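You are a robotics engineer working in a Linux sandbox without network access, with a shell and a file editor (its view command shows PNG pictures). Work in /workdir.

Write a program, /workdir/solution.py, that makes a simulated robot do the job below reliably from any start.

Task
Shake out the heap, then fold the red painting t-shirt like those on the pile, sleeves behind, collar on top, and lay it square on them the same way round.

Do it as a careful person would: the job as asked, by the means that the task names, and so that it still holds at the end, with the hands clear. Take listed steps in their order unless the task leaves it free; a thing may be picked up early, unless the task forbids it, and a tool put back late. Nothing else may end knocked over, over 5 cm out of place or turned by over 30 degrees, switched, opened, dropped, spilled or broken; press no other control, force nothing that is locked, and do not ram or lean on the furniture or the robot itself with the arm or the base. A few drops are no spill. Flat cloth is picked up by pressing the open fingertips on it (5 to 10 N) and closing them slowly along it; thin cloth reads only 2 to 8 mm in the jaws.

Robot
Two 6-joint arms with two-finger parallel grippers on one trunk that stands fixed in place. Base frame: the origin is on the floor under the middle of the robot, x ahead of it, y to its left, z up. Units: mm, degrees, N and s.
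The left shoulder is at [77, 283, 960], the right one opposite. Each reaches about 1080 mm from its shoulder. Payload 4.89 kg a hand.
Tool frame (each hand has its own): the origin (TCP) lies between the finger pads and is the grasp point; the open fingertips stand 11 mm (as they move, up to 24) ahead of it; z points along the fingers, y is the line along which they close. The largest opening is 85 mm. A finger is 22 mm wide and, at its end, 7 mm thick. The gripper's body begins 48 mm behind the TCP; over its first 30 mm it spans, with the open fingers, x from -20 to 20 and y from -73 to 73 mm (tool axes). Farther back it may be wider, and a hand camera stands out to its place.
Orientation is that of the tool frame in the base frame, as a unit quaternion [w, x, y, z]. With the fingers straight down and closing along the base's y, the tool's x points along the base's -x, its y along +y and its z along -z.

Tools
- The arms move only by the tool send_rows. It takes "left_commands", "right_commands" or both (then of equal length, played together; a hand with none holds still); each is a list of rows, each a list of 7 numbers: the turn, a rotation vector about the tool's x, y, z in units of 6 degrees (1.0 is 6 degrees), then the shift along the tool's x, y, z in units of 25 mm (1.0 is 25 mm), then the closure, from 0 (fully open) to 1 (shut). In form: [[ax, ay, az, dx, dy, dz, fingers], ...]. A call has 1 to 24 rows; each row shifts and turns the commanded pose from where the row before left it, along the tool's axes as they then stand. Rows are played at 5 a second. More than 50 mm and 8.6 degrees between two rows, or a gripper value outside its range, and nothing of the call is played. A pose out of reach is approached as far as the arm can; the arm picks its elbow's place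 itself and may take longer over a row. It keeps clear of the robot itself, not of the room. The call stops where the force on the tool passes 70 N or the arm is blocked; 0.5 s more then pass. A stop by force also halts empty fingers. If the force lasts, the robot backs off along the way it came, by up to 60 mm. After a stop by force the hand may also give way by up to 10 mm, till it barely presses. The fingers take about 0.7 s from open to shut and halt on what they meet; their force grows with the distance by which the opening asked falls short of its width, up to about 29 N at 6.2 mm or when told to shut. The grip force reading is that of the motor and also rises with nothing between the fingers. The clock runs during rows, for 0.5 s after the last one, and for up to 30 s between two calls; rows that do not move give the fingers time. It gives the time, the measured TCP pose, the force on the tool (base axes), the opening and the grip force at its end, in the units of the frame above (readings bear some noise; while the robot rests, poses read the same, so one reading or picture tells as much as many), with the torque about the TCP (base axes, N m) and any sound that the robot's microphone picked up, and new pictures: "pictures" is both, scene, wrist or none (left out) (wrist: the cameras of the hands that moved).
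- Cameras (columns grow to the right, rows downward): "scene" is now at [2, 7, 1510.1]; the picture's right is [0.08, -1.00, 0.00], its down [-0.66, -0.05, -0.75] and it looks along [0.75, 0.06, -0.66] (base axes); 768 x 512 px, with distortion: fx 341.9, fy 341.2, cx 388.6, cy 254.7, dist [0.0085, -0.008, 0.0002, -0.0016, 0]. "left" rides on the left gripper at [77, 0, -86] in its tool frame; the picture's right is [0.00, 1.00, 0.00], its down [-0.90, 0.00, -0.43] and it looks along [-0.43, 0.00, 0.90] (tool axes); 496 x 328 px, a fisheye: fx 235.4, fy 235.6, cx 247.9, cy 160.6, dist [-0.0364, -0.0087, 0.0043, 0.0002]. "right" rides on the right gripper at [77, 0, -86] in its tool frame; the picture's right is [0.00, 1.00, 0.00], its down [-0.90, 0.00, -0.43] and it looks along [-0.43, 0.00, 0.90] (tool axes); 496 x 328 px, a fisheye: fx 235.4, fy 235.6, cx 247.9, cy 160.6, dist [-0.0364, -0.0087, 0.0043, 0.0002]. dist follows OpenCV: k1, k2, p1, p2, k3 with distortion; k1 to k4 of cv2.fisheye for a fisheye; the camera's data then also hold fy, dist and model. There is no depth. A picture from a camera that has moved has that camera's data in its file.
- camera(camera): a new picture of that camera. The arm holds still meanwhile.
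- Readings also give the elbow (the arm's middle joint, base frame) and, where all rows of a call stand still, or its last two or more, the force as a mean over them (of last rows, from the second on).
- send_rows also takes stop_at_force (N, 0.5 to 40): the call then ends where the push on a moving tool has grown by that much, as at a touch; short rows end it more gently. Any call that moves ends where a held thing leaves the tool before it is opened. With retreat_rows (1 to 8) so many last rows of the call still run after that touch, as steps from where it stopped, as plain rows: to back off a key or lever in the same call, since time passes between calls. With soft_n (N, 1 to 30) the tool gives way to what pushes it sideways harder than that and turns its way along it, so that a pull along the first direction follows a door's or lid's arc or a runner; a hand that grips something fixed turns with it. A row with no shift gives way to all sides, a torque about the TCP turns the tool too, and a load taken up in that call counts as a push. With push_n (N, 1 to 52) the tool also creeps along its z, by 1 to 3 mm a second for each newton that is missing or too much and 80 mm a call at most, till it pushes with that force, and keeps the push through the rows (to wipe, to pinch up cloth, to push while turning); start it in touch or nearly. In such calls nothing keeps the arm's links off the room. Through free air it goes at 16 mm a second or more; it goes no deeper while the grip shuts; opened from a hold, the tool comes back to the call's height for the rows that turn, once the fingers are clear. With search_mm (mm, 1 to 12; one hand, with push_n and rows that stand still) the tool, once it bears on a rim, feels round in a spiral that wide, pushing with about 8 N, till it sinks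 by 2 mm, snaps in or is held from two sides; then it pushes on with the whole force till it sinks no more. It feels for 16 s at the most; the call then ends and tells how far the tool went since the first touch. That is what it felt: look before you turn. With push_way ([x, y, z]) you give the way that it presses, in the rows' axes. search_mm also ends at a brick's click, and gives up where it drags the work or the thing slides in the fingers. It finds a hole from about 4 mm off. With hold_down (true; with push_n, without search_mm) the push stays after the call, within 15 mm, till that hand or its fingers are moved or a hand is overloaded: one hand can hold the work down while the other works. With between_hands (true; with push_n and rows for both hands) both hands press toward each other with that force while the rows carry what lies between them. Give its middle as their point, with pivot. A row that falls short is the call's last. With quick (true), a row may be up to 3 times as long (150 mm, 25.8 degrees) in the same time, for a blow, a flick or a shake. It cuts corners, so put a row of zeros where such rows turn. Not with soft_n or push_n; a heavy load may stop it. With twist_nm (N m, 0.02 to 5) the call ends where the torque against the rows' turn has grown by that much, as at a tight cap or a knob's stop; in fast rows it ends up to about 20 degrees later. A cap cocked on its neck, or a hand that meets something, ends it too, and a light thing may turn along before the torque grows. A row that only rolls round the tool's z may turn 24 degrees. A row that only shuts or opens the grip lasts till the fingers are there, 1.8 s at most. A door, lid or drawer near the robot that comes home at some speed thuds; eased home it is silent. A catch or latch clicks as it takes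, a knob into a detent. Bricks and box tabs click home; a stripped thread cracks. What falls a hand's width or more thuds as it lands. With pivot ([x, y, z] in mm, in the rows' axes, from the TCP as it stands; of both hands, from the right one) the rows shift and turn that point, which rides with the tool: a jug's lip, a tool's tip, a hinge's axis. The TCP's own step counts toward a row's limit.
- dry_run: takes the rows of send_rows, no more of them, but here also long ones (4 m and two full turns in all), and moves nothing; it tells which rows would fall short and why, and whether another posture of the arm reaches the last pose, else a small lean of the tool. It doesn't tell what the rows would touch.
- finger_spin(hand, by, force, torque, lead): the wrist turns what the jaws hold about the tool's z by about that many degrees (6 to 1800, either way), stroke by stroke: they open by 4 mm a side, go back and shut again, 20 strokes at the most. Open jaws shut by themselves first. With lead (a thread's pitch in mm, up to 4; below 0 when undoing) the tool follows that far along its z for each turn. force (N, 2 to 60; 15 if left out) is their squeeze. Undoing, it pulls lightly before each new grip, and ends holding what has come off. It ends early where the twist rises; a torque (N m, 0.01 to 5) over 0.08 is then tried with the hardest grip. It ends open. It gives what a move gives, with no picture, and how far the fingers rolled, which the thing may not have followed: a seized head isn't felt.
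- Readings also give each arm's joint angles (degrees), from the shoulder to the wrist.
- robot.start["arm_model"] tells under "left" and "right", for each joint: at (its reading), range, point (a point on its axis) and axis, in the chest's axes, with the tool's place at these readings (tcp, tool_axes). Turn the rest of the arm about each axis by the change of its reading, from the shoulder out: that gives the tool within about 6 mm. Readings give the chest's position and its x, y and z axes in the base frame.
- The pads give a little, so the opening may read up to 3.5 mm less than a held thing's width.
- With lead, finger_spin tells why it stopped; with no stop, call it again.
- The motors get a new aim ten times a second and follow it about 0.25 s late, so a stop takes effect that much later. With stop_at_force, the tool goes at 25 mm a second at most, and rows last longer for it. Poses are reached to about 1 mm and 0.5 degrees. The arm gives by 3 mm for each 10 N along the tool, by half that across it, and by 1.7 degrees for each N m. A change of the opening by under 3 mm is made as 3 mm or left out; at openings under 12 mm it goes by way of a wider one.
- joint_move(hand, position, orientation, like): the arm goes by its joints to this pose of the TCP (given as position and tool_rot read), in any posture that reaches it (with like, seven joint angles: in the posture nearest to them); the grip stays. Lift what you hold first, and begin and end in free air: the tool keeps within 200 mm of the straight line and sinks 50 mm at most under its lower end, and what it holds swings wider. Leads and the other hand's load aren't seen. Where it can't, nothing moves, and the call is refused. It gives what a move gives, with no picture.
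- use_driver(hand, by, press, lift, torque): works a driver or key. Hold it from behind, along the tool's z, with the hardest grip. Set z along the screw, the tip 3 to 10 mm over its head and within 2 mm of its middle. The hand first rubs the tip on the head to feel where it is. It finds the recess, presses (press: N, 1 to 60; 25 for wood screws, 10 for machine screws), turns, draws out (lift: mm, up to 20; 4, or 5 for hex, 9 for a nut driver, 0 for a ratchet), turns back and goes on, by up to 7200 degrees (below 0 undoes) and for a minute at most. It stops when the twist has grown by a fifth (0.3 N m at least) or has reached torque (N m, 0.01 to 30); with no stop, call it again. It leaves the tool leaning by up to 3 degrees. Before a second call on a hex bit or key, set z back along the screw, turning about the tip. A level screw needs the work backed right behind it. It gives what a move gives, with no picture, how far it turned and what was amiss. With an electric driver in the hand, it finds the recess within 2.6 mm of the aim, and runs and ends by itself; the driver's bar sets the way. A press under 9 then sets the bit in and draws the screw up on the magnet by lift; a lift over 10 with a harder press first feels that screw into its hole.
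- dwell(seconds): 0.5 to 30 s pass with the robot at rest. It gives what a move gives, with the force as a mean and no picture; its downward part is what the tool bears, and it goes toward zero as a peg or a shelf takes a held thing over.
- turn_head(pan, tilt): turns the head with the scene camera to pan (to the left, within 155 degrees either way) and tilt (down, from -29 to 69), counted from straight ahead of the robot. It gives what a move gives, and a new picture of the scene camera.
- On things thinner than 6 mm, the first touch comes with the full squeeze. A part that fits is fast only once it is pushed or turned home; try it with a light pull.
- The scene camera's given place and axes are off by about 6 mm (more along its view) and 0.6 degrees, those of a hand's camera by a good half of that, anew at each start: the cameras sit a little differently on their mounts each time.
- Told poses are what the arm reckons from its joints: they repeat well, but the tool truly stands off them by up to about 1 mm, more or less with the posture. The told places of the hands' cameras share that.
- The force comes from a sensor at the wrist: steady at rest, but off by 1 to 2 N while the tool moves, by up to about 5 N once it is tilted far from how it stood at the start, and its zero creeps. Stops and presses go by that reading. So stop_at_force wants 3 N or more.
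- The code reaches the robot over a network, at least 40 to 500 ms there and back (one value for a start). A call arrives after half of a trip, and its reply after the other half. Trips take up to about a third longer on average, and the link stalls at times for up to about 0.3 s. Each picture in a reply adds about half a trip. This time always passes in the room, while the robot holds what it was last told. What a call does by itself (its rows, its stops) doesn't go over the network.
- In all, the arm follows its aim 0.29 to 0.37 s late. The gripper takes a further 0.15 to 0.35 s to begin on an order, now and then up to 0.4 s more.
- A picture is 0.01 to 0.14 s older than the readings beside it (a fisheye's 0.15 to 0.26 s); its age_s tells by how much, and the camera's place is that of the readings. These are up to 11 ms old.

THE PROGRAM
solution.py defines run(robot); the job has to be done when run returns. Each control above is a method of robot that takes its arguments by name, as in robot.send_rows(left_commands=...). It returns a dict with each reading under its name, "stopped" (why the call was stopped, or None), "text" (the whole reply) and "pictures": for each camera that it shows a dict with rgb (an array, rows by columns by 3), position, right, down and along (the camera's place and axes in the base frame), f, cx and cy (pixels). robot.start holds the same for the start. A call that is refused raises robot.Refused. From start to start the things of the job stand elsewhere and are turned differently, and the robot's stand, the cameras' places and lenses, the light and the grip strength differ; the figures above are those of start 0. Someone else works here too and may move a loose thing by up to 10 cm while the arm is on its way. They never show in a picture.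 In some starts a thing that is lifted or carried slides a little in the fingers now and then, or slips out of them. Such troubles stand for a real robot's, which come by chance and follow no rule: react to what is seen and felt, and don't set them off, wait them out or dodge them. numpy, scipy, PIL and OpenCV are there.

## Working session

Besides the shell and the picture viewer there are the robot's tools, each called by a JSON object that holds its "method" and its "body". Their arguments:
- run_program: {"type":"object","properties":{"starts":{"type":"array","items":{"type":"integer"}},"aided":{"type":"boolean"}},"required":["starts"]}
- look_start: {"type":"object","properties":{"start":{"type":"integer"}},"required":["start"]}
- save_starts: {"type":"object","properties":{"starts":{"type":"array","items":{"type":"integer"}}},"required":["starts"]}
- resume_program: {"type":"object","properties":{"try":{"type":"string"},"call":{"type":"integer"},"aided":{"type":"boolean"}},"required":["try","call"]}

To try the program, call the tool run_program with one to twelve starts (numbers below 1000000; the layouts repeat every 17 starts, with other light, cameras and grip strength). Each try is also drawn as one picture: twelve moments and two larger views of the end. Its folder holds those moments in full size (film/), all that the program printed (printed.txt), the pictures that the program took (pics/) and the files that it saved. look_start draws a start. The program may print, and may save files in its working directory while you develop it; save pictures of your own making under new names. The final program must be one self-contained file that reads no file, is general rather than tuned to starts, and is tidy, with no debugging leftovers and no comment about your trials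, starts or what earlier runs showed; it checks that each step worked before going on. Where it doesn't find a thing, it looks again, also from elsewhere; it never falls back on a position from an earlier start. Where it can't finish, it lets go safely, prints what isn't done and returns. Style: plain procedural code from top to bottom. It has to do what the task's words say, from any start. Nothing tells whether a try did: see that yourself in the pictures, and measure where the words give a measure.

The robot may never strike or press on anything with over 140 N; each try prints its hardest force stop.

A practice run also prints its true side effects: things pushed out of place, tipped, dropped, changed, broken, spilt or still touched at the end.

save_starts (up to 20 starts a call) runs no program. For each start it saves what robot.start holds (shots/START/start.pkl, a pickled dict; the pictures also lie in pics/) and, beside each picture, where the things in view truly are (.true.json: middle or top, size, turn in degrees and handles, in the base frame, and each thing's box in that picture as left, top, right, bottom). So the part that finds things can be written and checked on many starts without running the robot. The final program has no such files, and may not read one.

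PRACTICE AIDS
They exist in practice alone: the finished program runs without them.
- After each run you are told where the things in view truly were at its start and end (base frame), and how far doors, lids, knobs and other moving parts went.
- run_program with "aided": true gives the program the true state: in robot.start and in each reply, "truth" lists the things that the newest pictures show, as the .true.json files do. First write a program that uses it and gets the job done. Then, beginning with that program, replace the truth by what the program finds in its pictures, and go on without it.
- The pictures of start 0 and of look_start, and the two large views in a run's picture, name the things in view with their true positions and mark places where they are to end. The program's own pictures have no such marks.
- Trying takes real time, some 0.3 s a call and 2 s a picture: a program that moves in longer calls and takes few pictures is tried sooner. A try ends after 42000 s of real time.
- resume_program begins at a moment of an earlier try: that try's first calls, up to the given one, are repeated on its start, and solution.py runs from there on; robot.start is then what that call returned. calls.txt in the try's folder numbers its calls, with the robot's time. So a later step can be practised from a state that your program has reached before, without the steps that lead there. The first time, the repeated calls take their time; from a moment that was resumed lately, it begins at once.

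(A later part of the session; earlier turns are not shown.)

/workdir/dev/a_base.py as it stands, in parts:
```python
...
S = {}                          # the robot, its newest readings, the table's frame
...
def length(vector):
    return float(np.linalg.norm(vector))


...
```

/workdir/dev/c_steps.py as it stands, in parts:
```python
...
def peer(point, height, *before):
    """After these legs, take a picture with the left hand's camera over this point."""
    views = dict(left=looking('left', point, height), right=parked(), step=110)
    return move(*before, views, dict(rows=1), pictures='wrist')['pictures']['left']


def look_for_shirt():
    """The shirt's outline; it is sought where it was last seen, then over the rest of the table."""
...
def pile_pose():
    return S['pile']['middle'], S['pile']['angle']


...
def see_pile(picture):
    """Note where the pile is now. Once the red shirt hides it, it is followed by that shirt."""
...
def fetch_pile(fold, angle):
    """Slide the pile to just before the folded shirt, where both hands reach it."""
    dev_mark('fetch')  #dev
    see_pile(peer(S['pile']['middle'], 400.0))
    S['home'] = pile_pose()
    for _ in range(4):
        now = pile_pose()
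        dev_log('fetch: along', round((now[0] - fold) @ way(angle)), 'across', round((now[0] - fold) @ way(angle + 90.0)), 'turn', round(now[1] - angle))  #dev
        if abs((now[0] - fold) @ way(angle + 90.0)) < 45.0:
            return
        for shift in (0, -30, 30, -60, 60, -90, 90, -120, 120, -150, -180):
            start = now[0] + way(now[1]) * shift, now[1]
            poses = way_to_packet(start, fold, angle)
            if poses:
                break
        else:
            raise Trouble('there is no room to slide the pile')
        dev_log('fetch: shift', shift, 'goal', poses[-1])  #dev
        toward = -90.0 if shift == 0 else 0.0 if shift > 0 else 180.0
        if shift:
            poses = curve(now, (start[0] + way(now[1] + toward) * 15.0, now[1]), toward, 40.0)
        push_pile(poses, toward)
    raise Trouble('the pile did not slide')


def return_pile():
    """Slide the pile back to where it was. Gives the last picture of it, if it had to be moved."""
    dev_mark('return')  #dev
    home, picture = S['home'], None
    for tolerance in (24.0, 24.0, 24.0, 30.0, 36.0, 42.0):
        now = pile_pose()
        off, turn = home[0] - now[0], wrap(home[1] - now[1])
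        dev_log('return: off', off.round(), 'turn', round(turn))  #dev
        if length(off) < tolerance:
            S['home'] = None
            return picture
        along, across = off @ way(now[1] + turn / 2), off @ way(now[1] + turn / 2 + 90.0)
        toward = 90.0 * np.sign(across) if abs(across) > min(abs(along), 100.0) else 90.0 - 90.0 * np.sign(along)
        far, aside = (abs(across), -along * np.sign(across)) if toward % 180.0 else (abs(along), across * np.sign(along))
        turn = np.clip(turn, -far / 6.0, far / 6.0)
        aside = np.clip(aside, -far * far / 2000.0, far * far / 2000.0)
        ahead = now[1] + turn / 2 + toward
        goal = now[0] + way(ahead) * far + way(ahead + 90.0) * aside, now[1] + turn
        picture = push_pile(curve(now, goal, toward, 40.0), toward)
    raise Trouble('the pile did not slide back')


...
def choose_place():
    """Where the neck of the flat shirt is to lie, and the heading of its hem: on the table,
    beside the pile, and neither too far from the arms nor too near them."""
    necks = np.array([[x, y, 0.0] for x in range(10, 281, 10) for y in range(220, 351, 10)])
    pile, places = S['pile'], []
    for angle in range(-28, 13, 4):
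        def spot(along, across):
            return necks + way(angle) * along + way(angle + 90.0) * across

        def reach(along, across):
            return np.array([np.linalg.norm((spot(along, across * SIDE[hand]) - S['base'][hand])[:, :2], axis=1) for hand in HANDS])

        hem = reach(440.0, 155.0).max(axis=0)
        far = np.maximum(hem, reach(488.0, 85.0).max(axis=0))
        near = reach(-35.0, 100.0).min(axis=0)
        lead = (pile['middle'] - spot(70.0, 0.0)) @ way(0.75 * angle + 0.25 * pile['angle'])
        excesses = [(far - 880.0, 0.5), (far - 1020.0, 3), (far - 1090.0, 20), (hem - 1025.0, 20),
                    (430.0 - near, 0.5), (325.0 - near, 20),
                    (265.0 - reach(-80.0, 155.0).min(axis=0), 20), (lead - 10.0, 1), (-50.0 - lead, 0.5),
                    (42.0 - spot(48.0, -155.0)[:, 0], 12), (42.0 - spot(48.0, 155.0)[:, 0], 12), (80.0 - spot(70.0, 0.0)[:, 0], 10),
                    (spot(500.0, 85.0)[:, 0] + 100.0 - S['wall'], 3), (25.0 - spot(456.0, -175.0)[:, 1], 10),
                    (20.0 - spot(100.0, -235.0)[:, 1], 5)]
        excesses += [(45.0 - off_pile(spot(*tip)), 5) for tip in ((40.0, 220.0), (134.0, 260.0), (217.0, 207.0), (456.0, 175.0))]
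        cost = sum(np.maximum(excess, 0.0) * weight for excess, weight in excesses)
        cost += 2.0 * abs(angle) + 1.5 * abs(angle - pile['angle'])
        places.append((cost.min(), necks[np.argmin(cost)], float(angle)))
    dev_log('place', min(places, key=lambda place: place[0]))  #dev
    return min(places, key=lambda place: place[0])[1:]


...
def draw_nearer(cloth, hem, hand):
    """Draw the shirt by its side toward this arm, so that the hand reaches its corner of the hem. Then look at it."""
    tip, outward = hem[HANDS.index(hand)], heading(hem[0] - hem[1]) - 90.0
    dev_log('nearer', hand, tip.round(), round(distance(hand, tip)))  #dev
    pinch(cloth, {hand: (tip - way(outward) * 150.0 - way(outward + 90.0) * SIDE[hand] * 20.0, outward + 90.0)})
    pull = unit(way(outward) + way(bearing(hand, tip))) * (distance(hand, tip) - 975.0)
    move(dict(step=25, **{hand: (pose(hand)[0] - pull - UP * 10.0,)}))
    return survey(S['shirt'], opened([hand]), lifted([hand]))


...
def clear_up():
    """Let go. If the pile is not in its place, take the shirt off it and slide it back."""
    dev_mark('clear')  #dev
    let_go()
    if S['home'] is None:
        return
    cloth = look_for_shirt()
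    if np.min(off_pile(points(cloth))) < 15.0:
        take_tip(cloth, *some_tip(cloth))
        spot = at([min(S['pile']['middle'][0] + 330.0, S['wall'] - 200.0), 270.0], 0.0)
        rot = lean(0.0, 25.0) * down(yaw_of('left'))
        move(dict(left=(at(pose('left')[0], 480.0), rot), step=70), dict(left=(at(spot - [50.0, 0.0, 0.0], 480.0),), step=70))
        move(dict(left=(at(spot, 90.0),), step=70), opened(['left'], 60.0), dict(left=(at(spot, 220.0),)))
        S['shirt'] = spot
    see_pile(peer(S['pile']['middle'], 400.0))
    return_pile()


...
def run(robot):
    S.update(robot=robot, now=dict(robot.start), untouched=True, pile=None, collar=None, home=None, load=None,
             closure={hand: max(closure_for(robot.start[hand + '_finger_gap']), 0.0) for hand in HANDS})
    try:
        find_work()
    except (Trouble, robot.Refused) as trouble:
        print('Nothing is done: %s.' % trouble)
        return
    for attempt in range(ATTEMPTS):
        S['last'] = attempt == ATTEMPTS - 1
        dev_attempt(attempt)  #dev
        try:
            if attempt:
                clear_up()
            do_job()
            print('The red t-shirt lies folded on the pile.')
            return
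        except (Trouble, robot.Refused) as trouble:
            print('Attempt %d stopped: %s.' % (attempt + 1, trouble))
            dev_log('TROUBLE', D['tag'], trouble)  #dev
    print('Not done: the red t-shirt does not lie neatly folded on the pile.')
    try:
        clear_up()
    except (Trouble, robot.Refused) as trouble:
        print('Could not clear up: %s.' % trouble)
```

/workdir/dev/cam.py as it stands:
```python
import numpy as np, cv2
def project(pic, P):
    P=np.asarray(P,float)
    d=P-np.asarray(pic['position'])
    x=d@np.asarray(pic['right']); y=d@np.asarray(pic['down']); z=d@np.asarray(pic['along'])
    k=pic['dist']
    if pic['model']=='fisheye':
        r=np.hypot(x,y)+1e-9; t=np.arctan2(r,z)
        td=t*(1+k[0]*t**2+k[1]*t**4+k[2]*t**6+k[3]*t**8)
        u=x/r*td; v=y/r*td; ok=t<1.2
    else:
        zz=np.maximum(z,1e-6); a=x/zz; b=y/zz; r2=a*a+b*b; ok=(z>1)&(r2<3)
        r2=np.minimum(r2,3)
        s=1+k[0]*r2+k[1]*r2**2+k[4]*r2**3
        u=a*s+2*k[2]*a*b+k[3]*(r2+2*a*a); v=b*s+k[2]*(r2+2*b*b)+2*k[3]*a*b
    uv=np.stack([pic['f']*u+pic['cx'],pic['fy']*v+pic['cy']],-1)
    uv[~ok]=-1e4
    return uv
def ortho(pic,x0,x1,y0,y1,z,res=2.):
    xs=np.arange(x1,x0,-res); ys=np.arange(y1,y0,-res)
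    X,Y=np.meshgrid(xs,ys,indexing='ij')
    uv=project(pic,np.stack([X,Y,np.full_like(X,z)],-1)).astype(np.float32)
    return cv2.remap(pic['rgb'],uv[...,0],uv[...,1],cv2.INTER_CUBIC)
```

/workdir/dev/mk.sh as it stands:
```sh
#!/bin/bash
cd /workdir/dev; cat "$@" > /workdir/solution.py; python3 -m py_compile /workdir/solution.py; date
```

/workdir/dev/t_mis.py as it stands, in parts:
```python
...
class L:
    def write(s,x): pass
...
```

```bash
cd /workdir/dev; sed -i "s/(distance(hand, tip) - 975.0)/(distance(hand, tip) - OPT['reach'] + 65.0)/" c_steps.py; sed -i "s/(42.0 - spot(48.0, -155.0)\[:, 0\], 12), (42.0 - spot(48.0, 155.0)\[:, 0\], 12)/(42.0 - spot(48.0, -155.0)[:, 0], 10), (42.0 - spot(48.0, 155.0)[:, 0], 10)/" c_steps.py
cat > v.py <<'E'
VARIANTS={
166:dict(),
183:dict(reach=985.),
200:dict(reach=985.),
136:dict(force='strip'),
139:dict(force='strip'),
142:dict(force='packet'),
146:dict(force='packet'),
137:dict(force='laid'),
147:dict(force='laid'),
150:dict(force='laid'),
141:dict(force='home'),
152:dict(force='home')}
for _v in VARIANTS.values(): _v['deadline']=12000
E
./mk.sh a_base.py b_see.py c_steps.py z_dev.py v.py; timeout 550 python3 -u fake.py 166 183 136 142 137 141 2>&1 | grep -vE "^final" | cut -c1-330; grep -h nearer /tmp/f/x_start183/log.txt
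```

```text
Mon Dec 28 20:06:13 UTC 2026
166 final off 13 -6 turn 0 size 245 x 215 fill 1.00 green 0
The red t-shirt lies folded on the pile.
    t 206.1 calls 88 arms 31 ('flat', 37, 10, [1, 6], [[61.0, 522.0, 430.0], [-82.0, 253.0, 430.0]]) shelf 48 ('heap', 'left', 8, [-103.0, 548.0, 39.0]) bad 0 []
place ((1001.791523405354), ([ 60., 350.,   0.]), -28.0)|back 80.0|fetch: along -202 across 367 turn 23|fetch: shift 0 goal (([ 73.4664363 , 333.87412073,   0.        ]), -27|fetch: along -169 across 8 turn 0|return: off [138. 332.   0.] turn 23|return: off [1. 9. 0.] turn 0|
183 final off 13 -6 turn 0 size 245 x 215 fill 1.00 green 0
The red t-shirt lies folded on the pile.
    t 206.1 calls 88 arms 31 ('flat', 37, 10, [1, 6], [[61.0, 522.0, 430.0], [-82.0, 253.0, 430.0]]) shelf 48 ('heap', 'left', 8, [-103.0, 548.0, 39.0]) bad 0 []
place ((1001.791523405354), ([ 60., 350.,   0.]), -28.0)|back 80.0|fetch: along -202 across 367 turn 23|fetch: shift 0 goal (([ 73.4664363 , 333.87412073,   0.        ]), -27|fetch: along -169 across 8 turn 0|return: off [138. 332.   0.] turn 23|return: off [1. 9. 0.] turn 0|
136 Attempt 1 stopped: forced at strip.
dev deadline in flat
    t 224.9 calls 97 arms 111 ('flat', 94, 7, [5, 6], [[26.0, 518.0, 530.0], [-76.0, 236.0, 530.0]]) shelf 26 ('heap', 'left', 8, [-81.0, 556.0, 55.0]) bad 0 []
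place ((123.38281841943757), ([ 50., 350.,   0.]), -20.0)|TROUBLE hemL forced at strip|place ((123.38281841943757), ([ 50., 350.,   0.]), -20.0)|
142 Attempt 1 stopped: forced at packet.
dev deadline in flat
    t 244.7 calls 105 arms 73 ('sleeves', 33, 6, [6, 6], [[435.0, 337.0, 133.0], [401.0, 74.0, 136.0]]) shelf 49 ('rope', 'right', 6, [-79.0, -31.0, -80.0]) bad 0 []
place ((404.14905496293017), ([ 30., 240.,   0.]), -4.0)|TROUBLE half forced at packet|place ((404.14905496293017), ([ 30., 240.,   0.]), -4.0)|
137 final off 13 -0 turn 0 size 245 x 215 fill 1.00 green 0
Attempt 1 stopped: forced at laid.
dev deadline in flat
    t 294.6 calls 128 arms 95 ('half', 67, 0, [8, 8], [[203.0, 353.0, 29.0], [180.0, 178.0, 29.0]]) shelf 9 ('clear', 'left', 8, [-26.0, 285.0, -58.0]) bad 0 []
place ((131.026708847742), ([160., 270.,   0.]), -8.0)|fetch: along -273 across 471 turn 22|fetch: shift 0 goal (([258.60515019, 252.83179035,   0.        ]), -7.|fetch: along -169 across 9 turn 0|TROUBLE fin forced at laid|return: off [-40. 473.   0.] turn 22|return: off [-2.  8.  0.] turn 0|place ((131.08581664390374), ([160.,
141 final off 14 -0 turn 0 size 245 x 215 fill 1.00 green 0
Attempt 1 stopped: forced at home.
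dev deadline in flat
    t 277.7 calls 122 arms 94 ('half', 67, 0, [8, 8], [[218.0, 356.0, 29.0], [206.0, 181.0, 29.0]]) shelf 8 ('flat', 'right', 6, [-46.0, 131.0, -61.0]) bad 0 []
place ((88.82678086900533), ([180., 270.,   0.]), -4.0)|fetch: along -255 across 494 turn 30|fetch: shift 0 goal (([282.67200152, 263.59015479,   0.        ]), -4.|fetch: along -169 across 8 turn 0|return: off [-52. 490.   0.] turn 30|return: off [-4.  8.  0.] turn 0|TROUBLE fin forced at home|place ((90.91006302148276), ([160.,
```

```bash
cd /workdir/dev; python3 - <<'E'
def rep(s,old,new):
    assert s.count(old)==1,(s.count(old),old)
    return s.replace(old,new)
s=open('c_steps.py').read()
s=rep(s,'''    see_pile(peer(S['pile']['middle'], 400.0))
    S['home'] = pile_pose()
''','''    left_at = S['pile']['middle']
    see_pile(peer(left_at, 400.0))
    if S['home'] is None or length(S['pile']['middle'] - left_at) > 40.0:
        S['home'] = pile_pose()
    S['away'] = True
''')
s=rep(s,'''            S['home'] = None
            return picture
''','''            S['away'] = False
            return picture
''')
s=rep(s,'''    if S['home'] is None:
        return
    cloth = look_for_shirt()''','''    if not S['away']:
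        return
    cloth = look_for_shirt()''')
s=rep(s,"collar=None, home=None, load=None,","collar=None, home=None, away=False, load=None,")
open('c_steps.py','w').write(s)
E
cp v.py /tmp/v_keep.py; echo "VARIANTS[183]['reach']=930." >> v.py; ./mk.sh a_base.py b_see.py c_steps.py z_dev.py v.py; timeout 550 python3 -u fake.py 183 137 2>&1 | grep -vE "^final" | cut -c1-330; grep -h -A8 nearer /tmp/f/x_start183/log.txt | cut -c1-170 | head -14; cp /tmp/v_keep.py v.py; ./mk.sh a_base.py b_see.py c_steps.py z_dev.py v.py
```

```text
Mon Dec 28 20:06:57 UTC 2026
183 sleeves KeyError: 'left'
    t 87.3 calls 37 arms 110 ('rope', 18, 6, [1, 6], [[377.0, 469.0, 136.0], [72.0, 70.0, 136.0]]) shelf 48 ('heap', 'left', 8, [-103.0, 548.0, 39.0]) bad 0 []
KeyError: 'left'|
137 final off 13 -0 turn 0 size 245 x 215 fill 1.00 green 0
Attempt 1 stopped: forced at laid.
dev deadline in flat
    t 294.6 calls 128 arms 95 ('half', 67, 0, [8, 8], [[203.0, 353.0, 29.0], [180.0, 178.0, 29.0]]) shelf 9 ('clear', 'left', 8, [-26.0, 285.0, -58.0]) bad 0 []
place ((131.026708847742), ([160., 270.,   0.]), -8.0)|fetch: along -273 across 471 turn 22|fetch: shift 0 goal (([258.60515019, 252.83179035,   0.        ]), -7.|fetch: along -169 across 9 turn 0|TROUBLE fin forced at laid|return: off [-40. 473.   0.] turn 22|return: off [-2.  8.  0.] turn 0|place ((131.08581664390374), ([160.,
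nearer right [294.  52.   0.] 971
pose right [151. 103.] aside, lean (0.0, 3)
#33 sleeves send6 real 1 sim 76.7 l:[215, 403, 309] g85.0 f0.1 F[0, 0, 0] r:[144, 104, 136] g45.0 f0.0 F[0, 0, 0]  
shift 2.0 0.0 0.007 0.99
#34 sleeves send3 real 1 sim 78.1 l:[215, 403, 309] g85.0 f0.1 F[0, 0, 0] r:[152, 103, 26] g45.0 f0.0 F[0, 0, 7]  
#35 sleeves send1P real 1 sim 81.1 l:[215, 403, 309] g85.0 f0.1 F[0, 0, 0] r:[152, 103, 26] g15.000000000000004 f0.0 F[0, 0, 7]  
#36 sleeves send5 real 1 sim 82.9 l:[215, 403, 309] g85.0 f0.1 F[0, 0, 0] r:[152, 103, 48] g3 f0.0 F[0, 0, 0]  
#37 sleeves send5 real 1 sim 84.7 l:[215, 403, 309] g85.0 f0.1 F[0, 0, 0] r:[49, 76, 38] g3 f0.0 F[0, 0, 7]  
Traceback (most recent call last):
--
  File "<string>", line 1080, in draw_nearer
  File "<string>", line 620, in survey
  File "<string>", line 231, in move
  File "<string>", line 263, in play
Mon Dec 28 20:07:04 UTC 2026
```

{"method": "run_program", "body": {"starts": [166,183,200,136,139,142,146,137,147,150,141,152], "aided": true}}

```text
start 166: the program ran to its end; ended at 295 s after 113 calls; force stops 0; side effects: ts pile tipped; ts pile tipped; ts pile on the floor; ts pile on the floor; ts pile was pushed out of place; ts pile was pushed out of place; picture: runs/021_start166/film.png
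truly, at the start (base frame, mm): red painting t-shirt middle [818.0, 285.0, 775.0], its own corners (two of the hem, then the upper outer ends) [[761.0, 254.0, 741.0], [806.0, 307.0, 741.0], [924.0, 287.0, 741.0], [846.0, 249.0, 741.0]], the middle of its top edge [836.0, 265.0, 816.0], 17% lying open
truly, at the end (base frame, mm): red painting t-shirt middle [764.0, 400.0, 754.0], its own corners (two of the hem, then the upper outer ends) [[843.0, 415.0, 752.0], [793.0, 317.0, 749.0], [749.0, 310.0, 760.0], [806.0, 466.0, 757.0]], the middle of its top edge [891.0, 369.0, 747.0], 31% lying open
Attempt 1 stopped: lost sight of the pile.
Attempt 2 stopped: lost sight of the pile.
Attempt 3 stopped: lost sight of the pile.
Attempt 4 stopped: lost sight of the pile.
Not done: the red t-shirt does not lie neatly folded on the pile.
Could not clear up: lost sight of the pile.

start 183: the program ran to its end; ended at 227 s after 94 calls; force stops 0; side effects: none; picture: runs/021_start183/film.png
truly, at the start (base frame, mm): red painting t-shirt middle [818.0, 285.0, 775.0], its own corners (two of the hem, then the upper outer ends) [[761.0, 254.0, 741.0], [806.0, 307.0, 741.0], [924.0, 287.0, 741.0], [846.0, 249.0, 741.0]], the middle of its top edge [836.0, 265.0, 816.0], 17% lying open
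truly, at the end (base frame, mm): red painting t-shirt middle [689.0, 846.0, 794.0], its own corners (two of the hem, then the upper outer ends) [[788.0, 877.0, 792.0], [757.0, 792.0, 789.0], [717.0, 784.0, 791.0], [690.0, 924.0, 790.0]], the middle of its top edge [817.0, 865.0, 776.0], 31% lying open; folded painting t-shirt middle [694.0, 841.0, 771.0], turned -93.0 degrees; folded painting t-shirt middle [702.0, 837.0, 750.0], turned -95.0 degrees
final off 3 5 turn 1 size 238 x 224 fill 0.96 green 0
final off 3 5 turn 1 size 238 x 222 fill 0.96 green 0
The red t-shirt lies folded on the pile.

start 200: the program ran to its end; ended at 298 s after 113 calls; force stops 0; side effects: none; picture: runs/021_start200/film.png
truly, at the start (base frame, mm): red painting t-shirt middle [818.0, 285.0, 775.0], its own corners (two of the hem, then the upper outer ends) [[761.0, 254.0, 741.0], [806.0, 307.0, 741.0], [924.0, 287.0, 741.0], [846.0, 249.0, 741.0]], the middle of its top edge [836.0, 265.0, 816.0], 17% lying open
truly, at the end (base frame, mm): red painting t-shirt middle [700.0, 855.0, 792.0], its own corners (two of the hem, then the upper outer ends) [[764.0, 885.0, 791.0], [789.0, 801.0, 789.0], [783.0, 865.0, 786.0], [729.0, 966.0, 781.0]], the middle of its top edge [824.0, 878.0, 761.0], 32% lying open; folded painting t-shirt middle [697.0, 852.0, 771.0], turned -79.0 degrees; folded painting t-shirt middle [706.0, 857.0, 750.0], turned -80.0 degrees
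final off 5 1 turn -2 size 241 x 235 fill 0.95 green 0
final off 5 1 turn -2 size 242 x 232 fill 0.95 green 0
The red t-shirt lies folded on the pile.

start 136: the program ran to its end; ended at 379 s after 151 calls; force stops 0; side effects: none; picture: runs/021_start136/film.png
truly, at the start (base frame, mm): red painting t-shirt middle [788.0, 74.0, 775.0], its own corners (two of the hem, then the upper outer ends) [[729.0, 47.0, 741.0], [778.0, 96.0, 741.0], [894.0, 68.0, 741.0], [814.0, 36.0, 741.0]], the middle of its top edge [805.0, 53.0, 816.0], 17% lying open
truly, at the end (base frame, mm): red painting t-shirt middle [705.0, 173.0, 744.0], its own corners (two of the hem, then the upper outer ends) [[984.0, 274.0, 742.0], [889.0, -65.0, 744.0], [539.0, 36.0, 741.0], [631.0, 372.0, 743.0]], the middle of its top edge [497.0, 240.0, 742.0], 92% lying open; folded painting t-shirt middle [658.0, 637.0, 771.0], turned -82.0 degrees
Attempt 1 stopped: forced at strip.
dev deadline in flat

start 139: the program ran to its end; ended at 401 s after 140 calls; force stops 0; side effects: none; picture: runs/021_start139/film.png
truly, at the start (base frame, mm): red painting t-shirt middle [616.0, -137.0, 775.0], its own corners (two of the hem, then the upper outer ends) [[561.0, -102.0, 741.0], [629.0, -116.0, 741.0], [670.0, -229.0, 741.0], [599.0, -179.0, 741.0]], the middle of its top edge [608.0, -162.0, 816.0], 17% lying open
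truly, at the end (base frame, mm): red painting t-shirt middle [664.0, 4.0, 745.0], its own corners (two of the hem, then the upper outer ends) [[951.0, -72.0, 742.0], [691.0, -293.0, 744.0], [463.0, -11.0, 741.0], [743.0, 189.0, 741.0]], the middle of its top edge [524.0, 172.0, 742.0], 91% lying open; folded painting t-shirt middle [876.0, 416.0, 771.0], turned -121.0 degrees
Attempt 1 stopped: forced at strip.
dev deadline in flat

start 142: the program ran to its end; ended at 360 s after 126 calls; force stops 0; side effects: none; picture: runs/021_start142/film.png
truly, at the start (base frame, mm): red painting t-shirt middle [572.0, -311.0, 775.0], its own corners (two of the hem, then the upper outer ends) [[523.0, -268.0, 741.0], [588.0, -292.0, 741.0], [611.0, -410.0, 741.0], [548.0, -350.0, 741.0]], the middle of its top edge [560.0, -335.0, 816.0], 17% lying open
truly, at the end (base frame, mm): red painting t-shirt middle [513.0, -178.0, 745.0], its own corners (two of the hem, then the upper outer ends) [[811.0, -243.0, 743.0], [558.0, -464.0, 741.0], [310.0, -200.0, 741.0], [567.0, 8.0, 741.0]], the middle of its top edge [373.0, -10.0, 742.0], 89% lying open; folded painting t-shirt middle [747.0, 155.0, 771.0], turned -122.0 degrees; folded painting t-shirt middle [764.0, 156.0, 750.0], turned -125.0 degrees
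Attempt 1 stopped: forced at packet.
dev deadline in flat

start 146: the program ran to its end; ended at 394 s after 145 calls; force stops 0; side effects: ts shirt is still touched; picture: runs/021_start146/film.png
truly, at the start (base frame, mm): red painting t-shirt middle [777.0, 92.0, 775.0], its own corners (two of the hem, then the upper outer ends) [[714.0, 78.0, 741.0], [772.0, 116.0, 741.0], [880.0, 65.0, 741.0], [795.0, 50.0, 741.0]], the middle of its top edge [790.0, 68.0, 816.0], 17% lying open
truly, at the end (base frame, mm): red painting t-shirt middle [539.0, 127.0, 760.0], its own corners (two of the hem, then the upper outer ends) [[432.0, 332.0, 743.0], [495.0, 288.0, 744.0], [664.0, 117.0, 760.0], [508.0, 23.0, 803.0]], the middle of its top edge [615.0, 23.0, 742.0], 29% lying open; folded painting t-shirt middle [642.0, 563.0, 771.0], turned -108.0 degrees
Attempt 1 stopped: forced at packet.
Attempt 2 stopped: the hem did not come to lie open.
dev deadline in sleeves

start 137: the program ran to its end; ended at 428 s after 156 calls; force stops 0; side effects: ts shirt is still touched; picture: runs/021_start137/film.png
truly, at the start (base frame, mm): red painting t-shirt middle [604.0, 101.0, 775.0], its own corners (two of the hem, then the upper outer ends) [[541.0, 87.0, 741.0], [599.0, 124.0, 741.0], [707.0, 72.0, 741.0], [622.0, 58.0, 741.0]], the middle of its top edge [616.0, 76.0, 816.0], 17% lying open; folded painting t-shirt middle [513.0, 707.0, 771.0], turned -76.0 degrees
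truly, at the end (base frame, mm): red painting t-shirt middle [442.0, 213.0, 759.0], its own corners (two of the hem, then the upper outer ends) [[557.0, 469.0, 778.0], [502.0, 278.0, 743.0], [415.0, 108.0, 769.0], [564.0, 274.0, 749.0]], the middle of its top edge [382.0, 59.0, 750.0], 30% lying open; folded painting t-shirt middle [508.0, 706.0, 771.0], turned -73.0 degrees; folded painting t-shirt middle [518.0, 714.0, 750.0], turned -75.0 degrees
final off 2 3 turn 1 size 251 x 226 fill 0.95 green 0
Attempt 1 stopped: forced at laid.
Attempt 2 stopped: the hem did not come to lie open.
dev deadline in rope

start 147: the program ran to its end; ended at 392 s after 162 calls; force stops 0; side effects: none; picture: runs/021_start147/film.png
truly, at the start (base frame, mm): red painting t-shirt middle [704.0, 278.0, 775.0], its own corners (two of the hem, then the upper outer ends) [[653.0, 238.0, 741.0], [689.0, 297.0, 741.0], [808.0, 296.0, 741.0], [738.0, 247.0, 741.0]], the middle of its top edge [725.0, 261.0, 816.0], 17% lying open; folded painting t-shirt middle [556.0, 776.0, 771.0], turned -115.0 degrees; folded painting t-shirt middle [566.0, 781.0, 750.0], turned -118.0 degrees
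truly, at the end (base frame, mm): red painting t-shirt middle [604.0, 357.0, 745.0], its own corners (two of the hem, then the upper outer ends) [[878.0, 484.0, 742.0], [820.0, 150.0, 750.0], [457.0, 208.0, 741.0], [528.0, 543.0, 741.0]], the middle of its top edge [387.0, 395.0, 742.0], 93% lying open; folded painting t-shirt middle [552.0, 777.0, 771.0], turned -113.0 degrees; folded painting t-shirt middle [560.0, 775.0, 750.0], turned -114.0 degrees
final off -0 -1 turn 5 size 247 x 223 fill 0.94 green 0
Attempt 1 stopped: forced at laid.
dev deadline in flat

start 150: the program ran to its end; ended at 419 s after 145 calls; force stops 0; side effects: ts shirt is still touched; picture: runs/021_start150/film.png
truly, at the start (base frame, mm): red painting t-shirt middle [534.0, -17.0, 775.0], its own corners (two of the hem, then the upper outer ends) [[478.0, -50.0, 741.0], [521.0, 4.0, 741.0], [640.0, -12.0, 741.0], [563.0, -52.0, 741.0]], the middle of its top edge [552.0, -37.0, 816.0], 17% lying open
truly, at the end (base frame, mm): red painting t-shirt middle [389.0, 54.0, 764.0], its own corners (two of the hem, then the upper outer ends) [[462.0, 99.0, 742.0], [350.0, 277.0, 744.0], [312.0, 156.0, 742.0], [537.0, 40.0, 771.0]], the middle of its top edge [381.0, 21.0, 746.0], 26% lying open
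final off 7 1 turn 0 size 235 x 217 fill 0.96 green 0
Attempt 1 stopped: forced at laid.
dev deadline in sleeves

start 141: the program ran to its end; ended at 429 s after 162 calls; force stops 2, the hardest at 70 N; side effects: ts shirt is still touched; picture: runs/021_start141/film.png
truly, at the start (base frame, mm): red painting t-shirt middle [626.0, -24.0, 775.0], its own corners (two of the hem, then the upper outer ends) [[574.0, -63.0, 741.0], [612.0, -4.0, 741.0], [731.0, -8.0, 741.0], [660.0, -55.0, 741.0]], the middle of its top edge [647.0, -41.0, 816.0], 17% lying open
truly, at the end (base frame, mm): red painting t-shirt middle [447.0, -5.0, 756.0], its own corners (two of the hem, then the upper outer ends) [[586.0, 243.0, 767.0], [426.0, 50.0, 741.0], [274.0, -125.0, 767.0], [529.0, 128.0, 747.0]], the middle of its top edge [456.0, -74.0, 775.0], 32% lying open; folded painting t-shirt middle [467.0, 560.0, 771.0], turned -60.0 degrees; folded painting t-shirt middle [475.0, 563.0, 750.0], turned -62.0 degrees
final off 1 5 turn 0 size 242 x 215 fill 0.96 green 0
final off 1 5 turn 0 size 243 x 215 fill 0.96 green 0
Attempt 1 stopped: forced at home.
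Attempt 2 stopped: a move was stopped: stopped in row 1 (left hand): the force on the tool passed its limit at 70 N (the readings are from after the stop); the commanded pose is now the measured one.
Attempt 3 stopped: a move was stopped: stopped in row 1 (left hand): the force on the tool passed its limit at 70 N (the readings are from after the stop); the commanded pose is now the measured one.
dev deadline in rope

start 152: the program ran to its end; ended at 455 s after 150 calls; force stops 0; side effects: ts shirt is still touched; picture: runs/021_start152/film.png
truly, at the start (base frame, mm): red painting t-shirt middle [534.0, 96.0, 775.0], its own corners (two of the hem, then the upper outer ends) [[469.0, 87.0, 741.0], [530.0, 120.0, 741.0], [634.0, 61.0, 741.0], [548.0, 53.0, 741.0]], the middle of its top edge [544.0, 71.0, 816.0], 17% lying open
truly, at the end (base frame, mm): red painting t-shirt middle [448.0, 323.0, 760.0], its own corners (two of the hem, then the upper outer ends) [[540.0, 206.0, 742.0], [383.0, 95.0, 781.0], [577.0, 384.0, 768.0], [535.0, 399.0, 741.0]], the middle of its top edge [507.0, 462.0, 747.0], 32% lying open; folded painting t-shirt middle [393.0, 751.0, 771.0], turned -115.0 degrees; folded painting t-shirt middle [397.0, 753.0, 750.0], turned -117.0 degrees
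final off 2 -3 turn -0 size 241 x 218 fill 0.96 green 0
final off 2 -3 turn -0 size 241 x 215 fill 0.97 green 0
Attempt 1 stopped: forced at home.
dev deadline in sleeves
```

```bash
cd /workdir/runs; awk '/shape flat/{f=1} f' 021_start166/log.txt | grep -vE "^ +[LRT] |^shift" | cut -c1-150 | awk '/shape strip/{g=1} g || /shape flat/' | head -50; grep -E "^place|nearer|^back|^fetch|shape (flat|strip|packet)" 021_start183/log.txt 021_start200/log.txt | cut -c1-160; cd ../dev; python3 ov.py b=-200,500,-40,900 021 4 470 30 half.-1,fetch.0,fetch.1,fetch.2 166 183 200
```

```text
shape flat [ 23. 365.] -24.5 len 486 
shape strip [ 34. 359.] -23.9 len 496 
pose left [109. 423.] aside, lean (0.0, 9)
pose right [ 21. 278.] aside, lean (0.0, 15)
#71 half send9 real 5515 sim 185.6 l:[117, 443, 139] g52.0 f0.2 F[-1, 0, 0] r:[7, 247, 137] g52.5 f0.1 F[0, 0, 0]  
#72 half send3 real 5532 sim 187.5 l:[111, 421, 29] g52.0 f0.4 F[0, 0, 2] r:[29, 267, 30] g52.5 f0.0 F[0, 1, 0]  
#73 half send1P real 5646 sim 190.3 l:[111, 421, 30] g15.5 f1.8 F[2, 0, 8] r:[31, 269, 30] g16.0 f2.5 F[2, 0, 9]  
#74 half send5 real 5745 sim 192.2 l:[110, 420, 50] g4.0 f5.8 F[-1, -1, 0] r:[30, 269, 48] g6.5 f4.4 F[0, 1, 0]  
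back 130.0
#75 half send5 real 5859 sim 195.0 l:[-18, 477, 51] g4.0 f6.0 F[0, 0, 0] r:[-97, 325, 48] g6.5 f4.1 F[0, 1, 0]  
lay left [373. 304.] fingers [-0.12 -0.13 -0.98]
lay right [333. 137.] fingers [ 0.41  0.52 -0.75]
#76 half send9 real 6083 sim 198.5 l:[376, 307, 56] g4.0 f6.1 F[-1, -1, 0] r:[321, 125, 63] g6.5 f4.0 F[0, 3, 0]  
#77 half send14 real 6206 sim 202.8 l:[260, 202, 279] g85.2 f0.0 F[0, 0, 0] r:[0, -580, 270] g85.2 f0.0 F[0, 1, 0]  
shape packet [161. 287.] -19.7 len 269 
out [9. 4.] fill 0.92
#78 fetch send5 real 6215 sim 205.2 l:[207, 634, 301] g85.2 f0.0 F[1, 0, 0] r:[-1, -580, 270] g85.2 f0.1 F[0, 0, 0]  
   P [208. 689.  32.] -4
   P [218. 688.  11.] -8
pile [209. 691.   0.] -6.362216039310255 [229. 207.] [0.045, 0.022, 0.014, 0.017] 0.95
fetch: along -91 across 396 turn 13
fetch: shift -30 goal (array([  2.25125201, 344.03815839,   0.        ]), -19.68107728439574)
#79 fetch send3 real 6222 sim 208.0 l:[248, 644, 268] g85.2 f0.0 F[0, 0, 0] r:[-1, -580, 270] g85.2 f0.1 F[0, 0, 0]  
#80 fetch send14 real 6235 sim 212.5 l:[369, 671, 16] g85.2 f0.0 F[0, 1, 0] r:[-1, -580, 270] g85.2 f0.1 F[1, 0, 0]  
#81 fetch send5 real 6244 sim 215.3 l:[294, 682, 16] g85.2 f0.1 F[0, 1, 0] r:[-1, -580, 270] g85.2 f0.1 F[0, 0, 0]  
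#82 fetch send3 real 6251 sim 217.7 l:[323, 679, 117] g85.2 f0.0 F[0, 0, 0] r:[-1, -581, 269] g85.2 f0.0 F[0, 0, 0]  
#83 fetch send14 real 6265 sim 222.2 l:[164, 639, 321] g85.2 f0.2 F[0, 1, -1] r:[-1, -580, 270] g85.2 f0.1 F[0, 0, 1]  
   P [154. 696.  32.] -4
   P [163. 695.  11.] -8
pile [154. 699.   0.] -6.652018989092596 [228. 207.] [0.045, 0.022, 0.013, 0.018] 0.95
fetch: along -145 across 386 turn 13
fetch: shift 0 goal (array([  2.25125201, 344.03815839,   0.        ]), -19.68107728439577)
#84 fetch send8 real 6272 sim 225.1 l:[172, 847, 15] g85.2 f0.1 F[0, 1, 1] r:[-1, -580, 270] g85.2 f0.1 F[0, 0, 0]  
#85 fetch send12 real 6288 sim 228.6 l:[42, 456, 17] g85.2 f0.1 F[0, 1, 0] r:[-1, -580, 270] g85.2 f0.0 F[0, 0, 0]  
#86 fetch send8 real 6303 sim 231.2 l:[2, 288, 320] g85.2 f0.0 F[0, 0, 0] r:[-2, -580, 270] g85.2 f0.1 F[0, 0, 0]  heard: thud, thud, thud
#87 fetch send3 real 6309 sim 233.2 l:[3, 437, 299] g85.2 f0.0 F[0, 0, 0] r:[-2, -580, 270] g85.2 f0.1 F[0, 0, 0]  
#88 fetch send4 real 6316 sim 235.4 l:[3, 136, 299] g85.2 f0.0 F[0, 1, 0] r:[-1, -580, 270] g85.2 f0.1 F[0, 0, 0]  
#89 fetch send6 real 6328 sim 238.7 l:[4, 637, 301] g85.2 f0.1 F[0, 1, 0] r:[-2, -579, 270] g85.2 f0.0 F[0, 0, 0]  
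TROUBLE fetch lost sight of the pile
#90 clear send2 real 6333 sim 240.9 l:[3, 637, 301] g50.5 f0.1 F[0, 1, 0] r:[-2, -579, 270] g50.5 f0.1 F[0, 0, 0]  
#91 clear send7 real 6342 sim 243.4 l:[320, 188, 246] g85.2 f0.0 F[0, 1, 0] r:[-2, -580, 270] g85.2 f0.0 F[0, 0, 0]  
#92 clear send5 real 6349 sim 245.8 l:[3, 286, 299] g85.2 f0.0 F[0, 1, 0] r:[-1, -580, 270] g85.2 f0.0 F[0, 0, 0]  
#93 clear send3 real 6355 sim 247.6 l:[2, 437, 300] g85.2 f0.1 F[0, 0, 0] r:[-1, -580, 270] g85.2 f0.1 F[0, 0, 0]  
#94 clear send4 real 6361 sim 249.7 l:[1, 136, 300] g85.2 f0.0 F[0, 1, 0] r:[-2, -580, 270] g85.2 f0.0 F[0, 0, 0]  
#95 clear send6 real 6370 sim 252.3 l:[3, 637, 298] g85.2 f0.1 F[0, 0, 0] r:[-1, -580, 270] g85.2 f0.0 F[0, 0, 1]  
TROUBLE clear lost sight of the pile
#96 clear send2 real 6376 sim 254.4 l:[3, 636, 298] g50.5 f0.1 F[0, 0, 0] r:[-1, -580, 270] g50.5 f0.0 F[0, 0, 0]  
#97 clear send6 real 6383 sim 256.5 l:[319, 189, 244] g85.2 f0.0 F[0, 1, -1] r:[-2, -580, 270] g85.2 f0.2 F[0, 0, 0]  
#98 clear send5 real 6391 sim 258.7 l:[2, 286, 300] g85.2 f0.0 F[1, 0, 0] r:[-1, -579, 270] g85.2 f0.0 F[0, 0, 0]  
#99 clear send3 real 6399 sim 260.5 l:[2, 437, 301] g85.2 f0.2 F[1, 0, 0] r:[-2, -580, 270] g85.2 f0.0 F[1, 0, 0]  
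021_start183/log.txt:nearer right [344.  67.   0.] 1021
021_start183/log.txt:place (np.float64(1055.2591983053098), array([ 50., 350.,   0.]), -28.0)
021_start183/log.txt:shape flat [ 45. 353.] -28.6 len 469 
021_start183/log.txt:shape strip [ 50. 350.] -27.2 len 470 
021_start183/log.txt:back 90.0
021_start183/log.txt:shape packet [197. 266.] -23.6 len 247 
021_start183/log.txt:fetch: along -162 across 373 turn 17
021_start183/log.txt:fetch: shift 0 goal (array([ 45.05872611, 332.66289522,   0.        ]), -23.629502764198264)
021_start183/log.txt:fetch: along -171 across -5 turn -3
021_start183/log.txt:shape packet [-63. 385.] -25.8 len 240 
021_start183/log.txt:shape packet [ 75. 681.] -2.7 len 240 
021_start200/log.txt:nearer right [346. 132.   0.] 1049
021_start200/log.txt:place (np.float64(864.0308022758771), array([ 70., 350.,   0.]), -28.0)
021_start200/log.txt:shape flat [ 58. 348.] -27.7 len 474 
021_start200/log.txt:shape strip [ 70. 345.] -26.7 len 475 
021_start200/log.txt:back 100.0
021_start200/log.txt:shape packet [204. 265.] -19.0 len 259 
021_start200/log.txt:fetch: along -136 across 413 turn 12
021_start200/log.txt:fetch: shift 0 goal (array([ 46.51609002, 318.96942189,   0.        ]), -18.99148289961468)
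021_start200/log.txt:fetch: along -173 across 3 turn -3
021_start200/log.txt:shape packet [-65. 372.] -23.7 len 243 
021_start200/log.txt:shape packet [ 92. 691.] 7.4 len 244 
```

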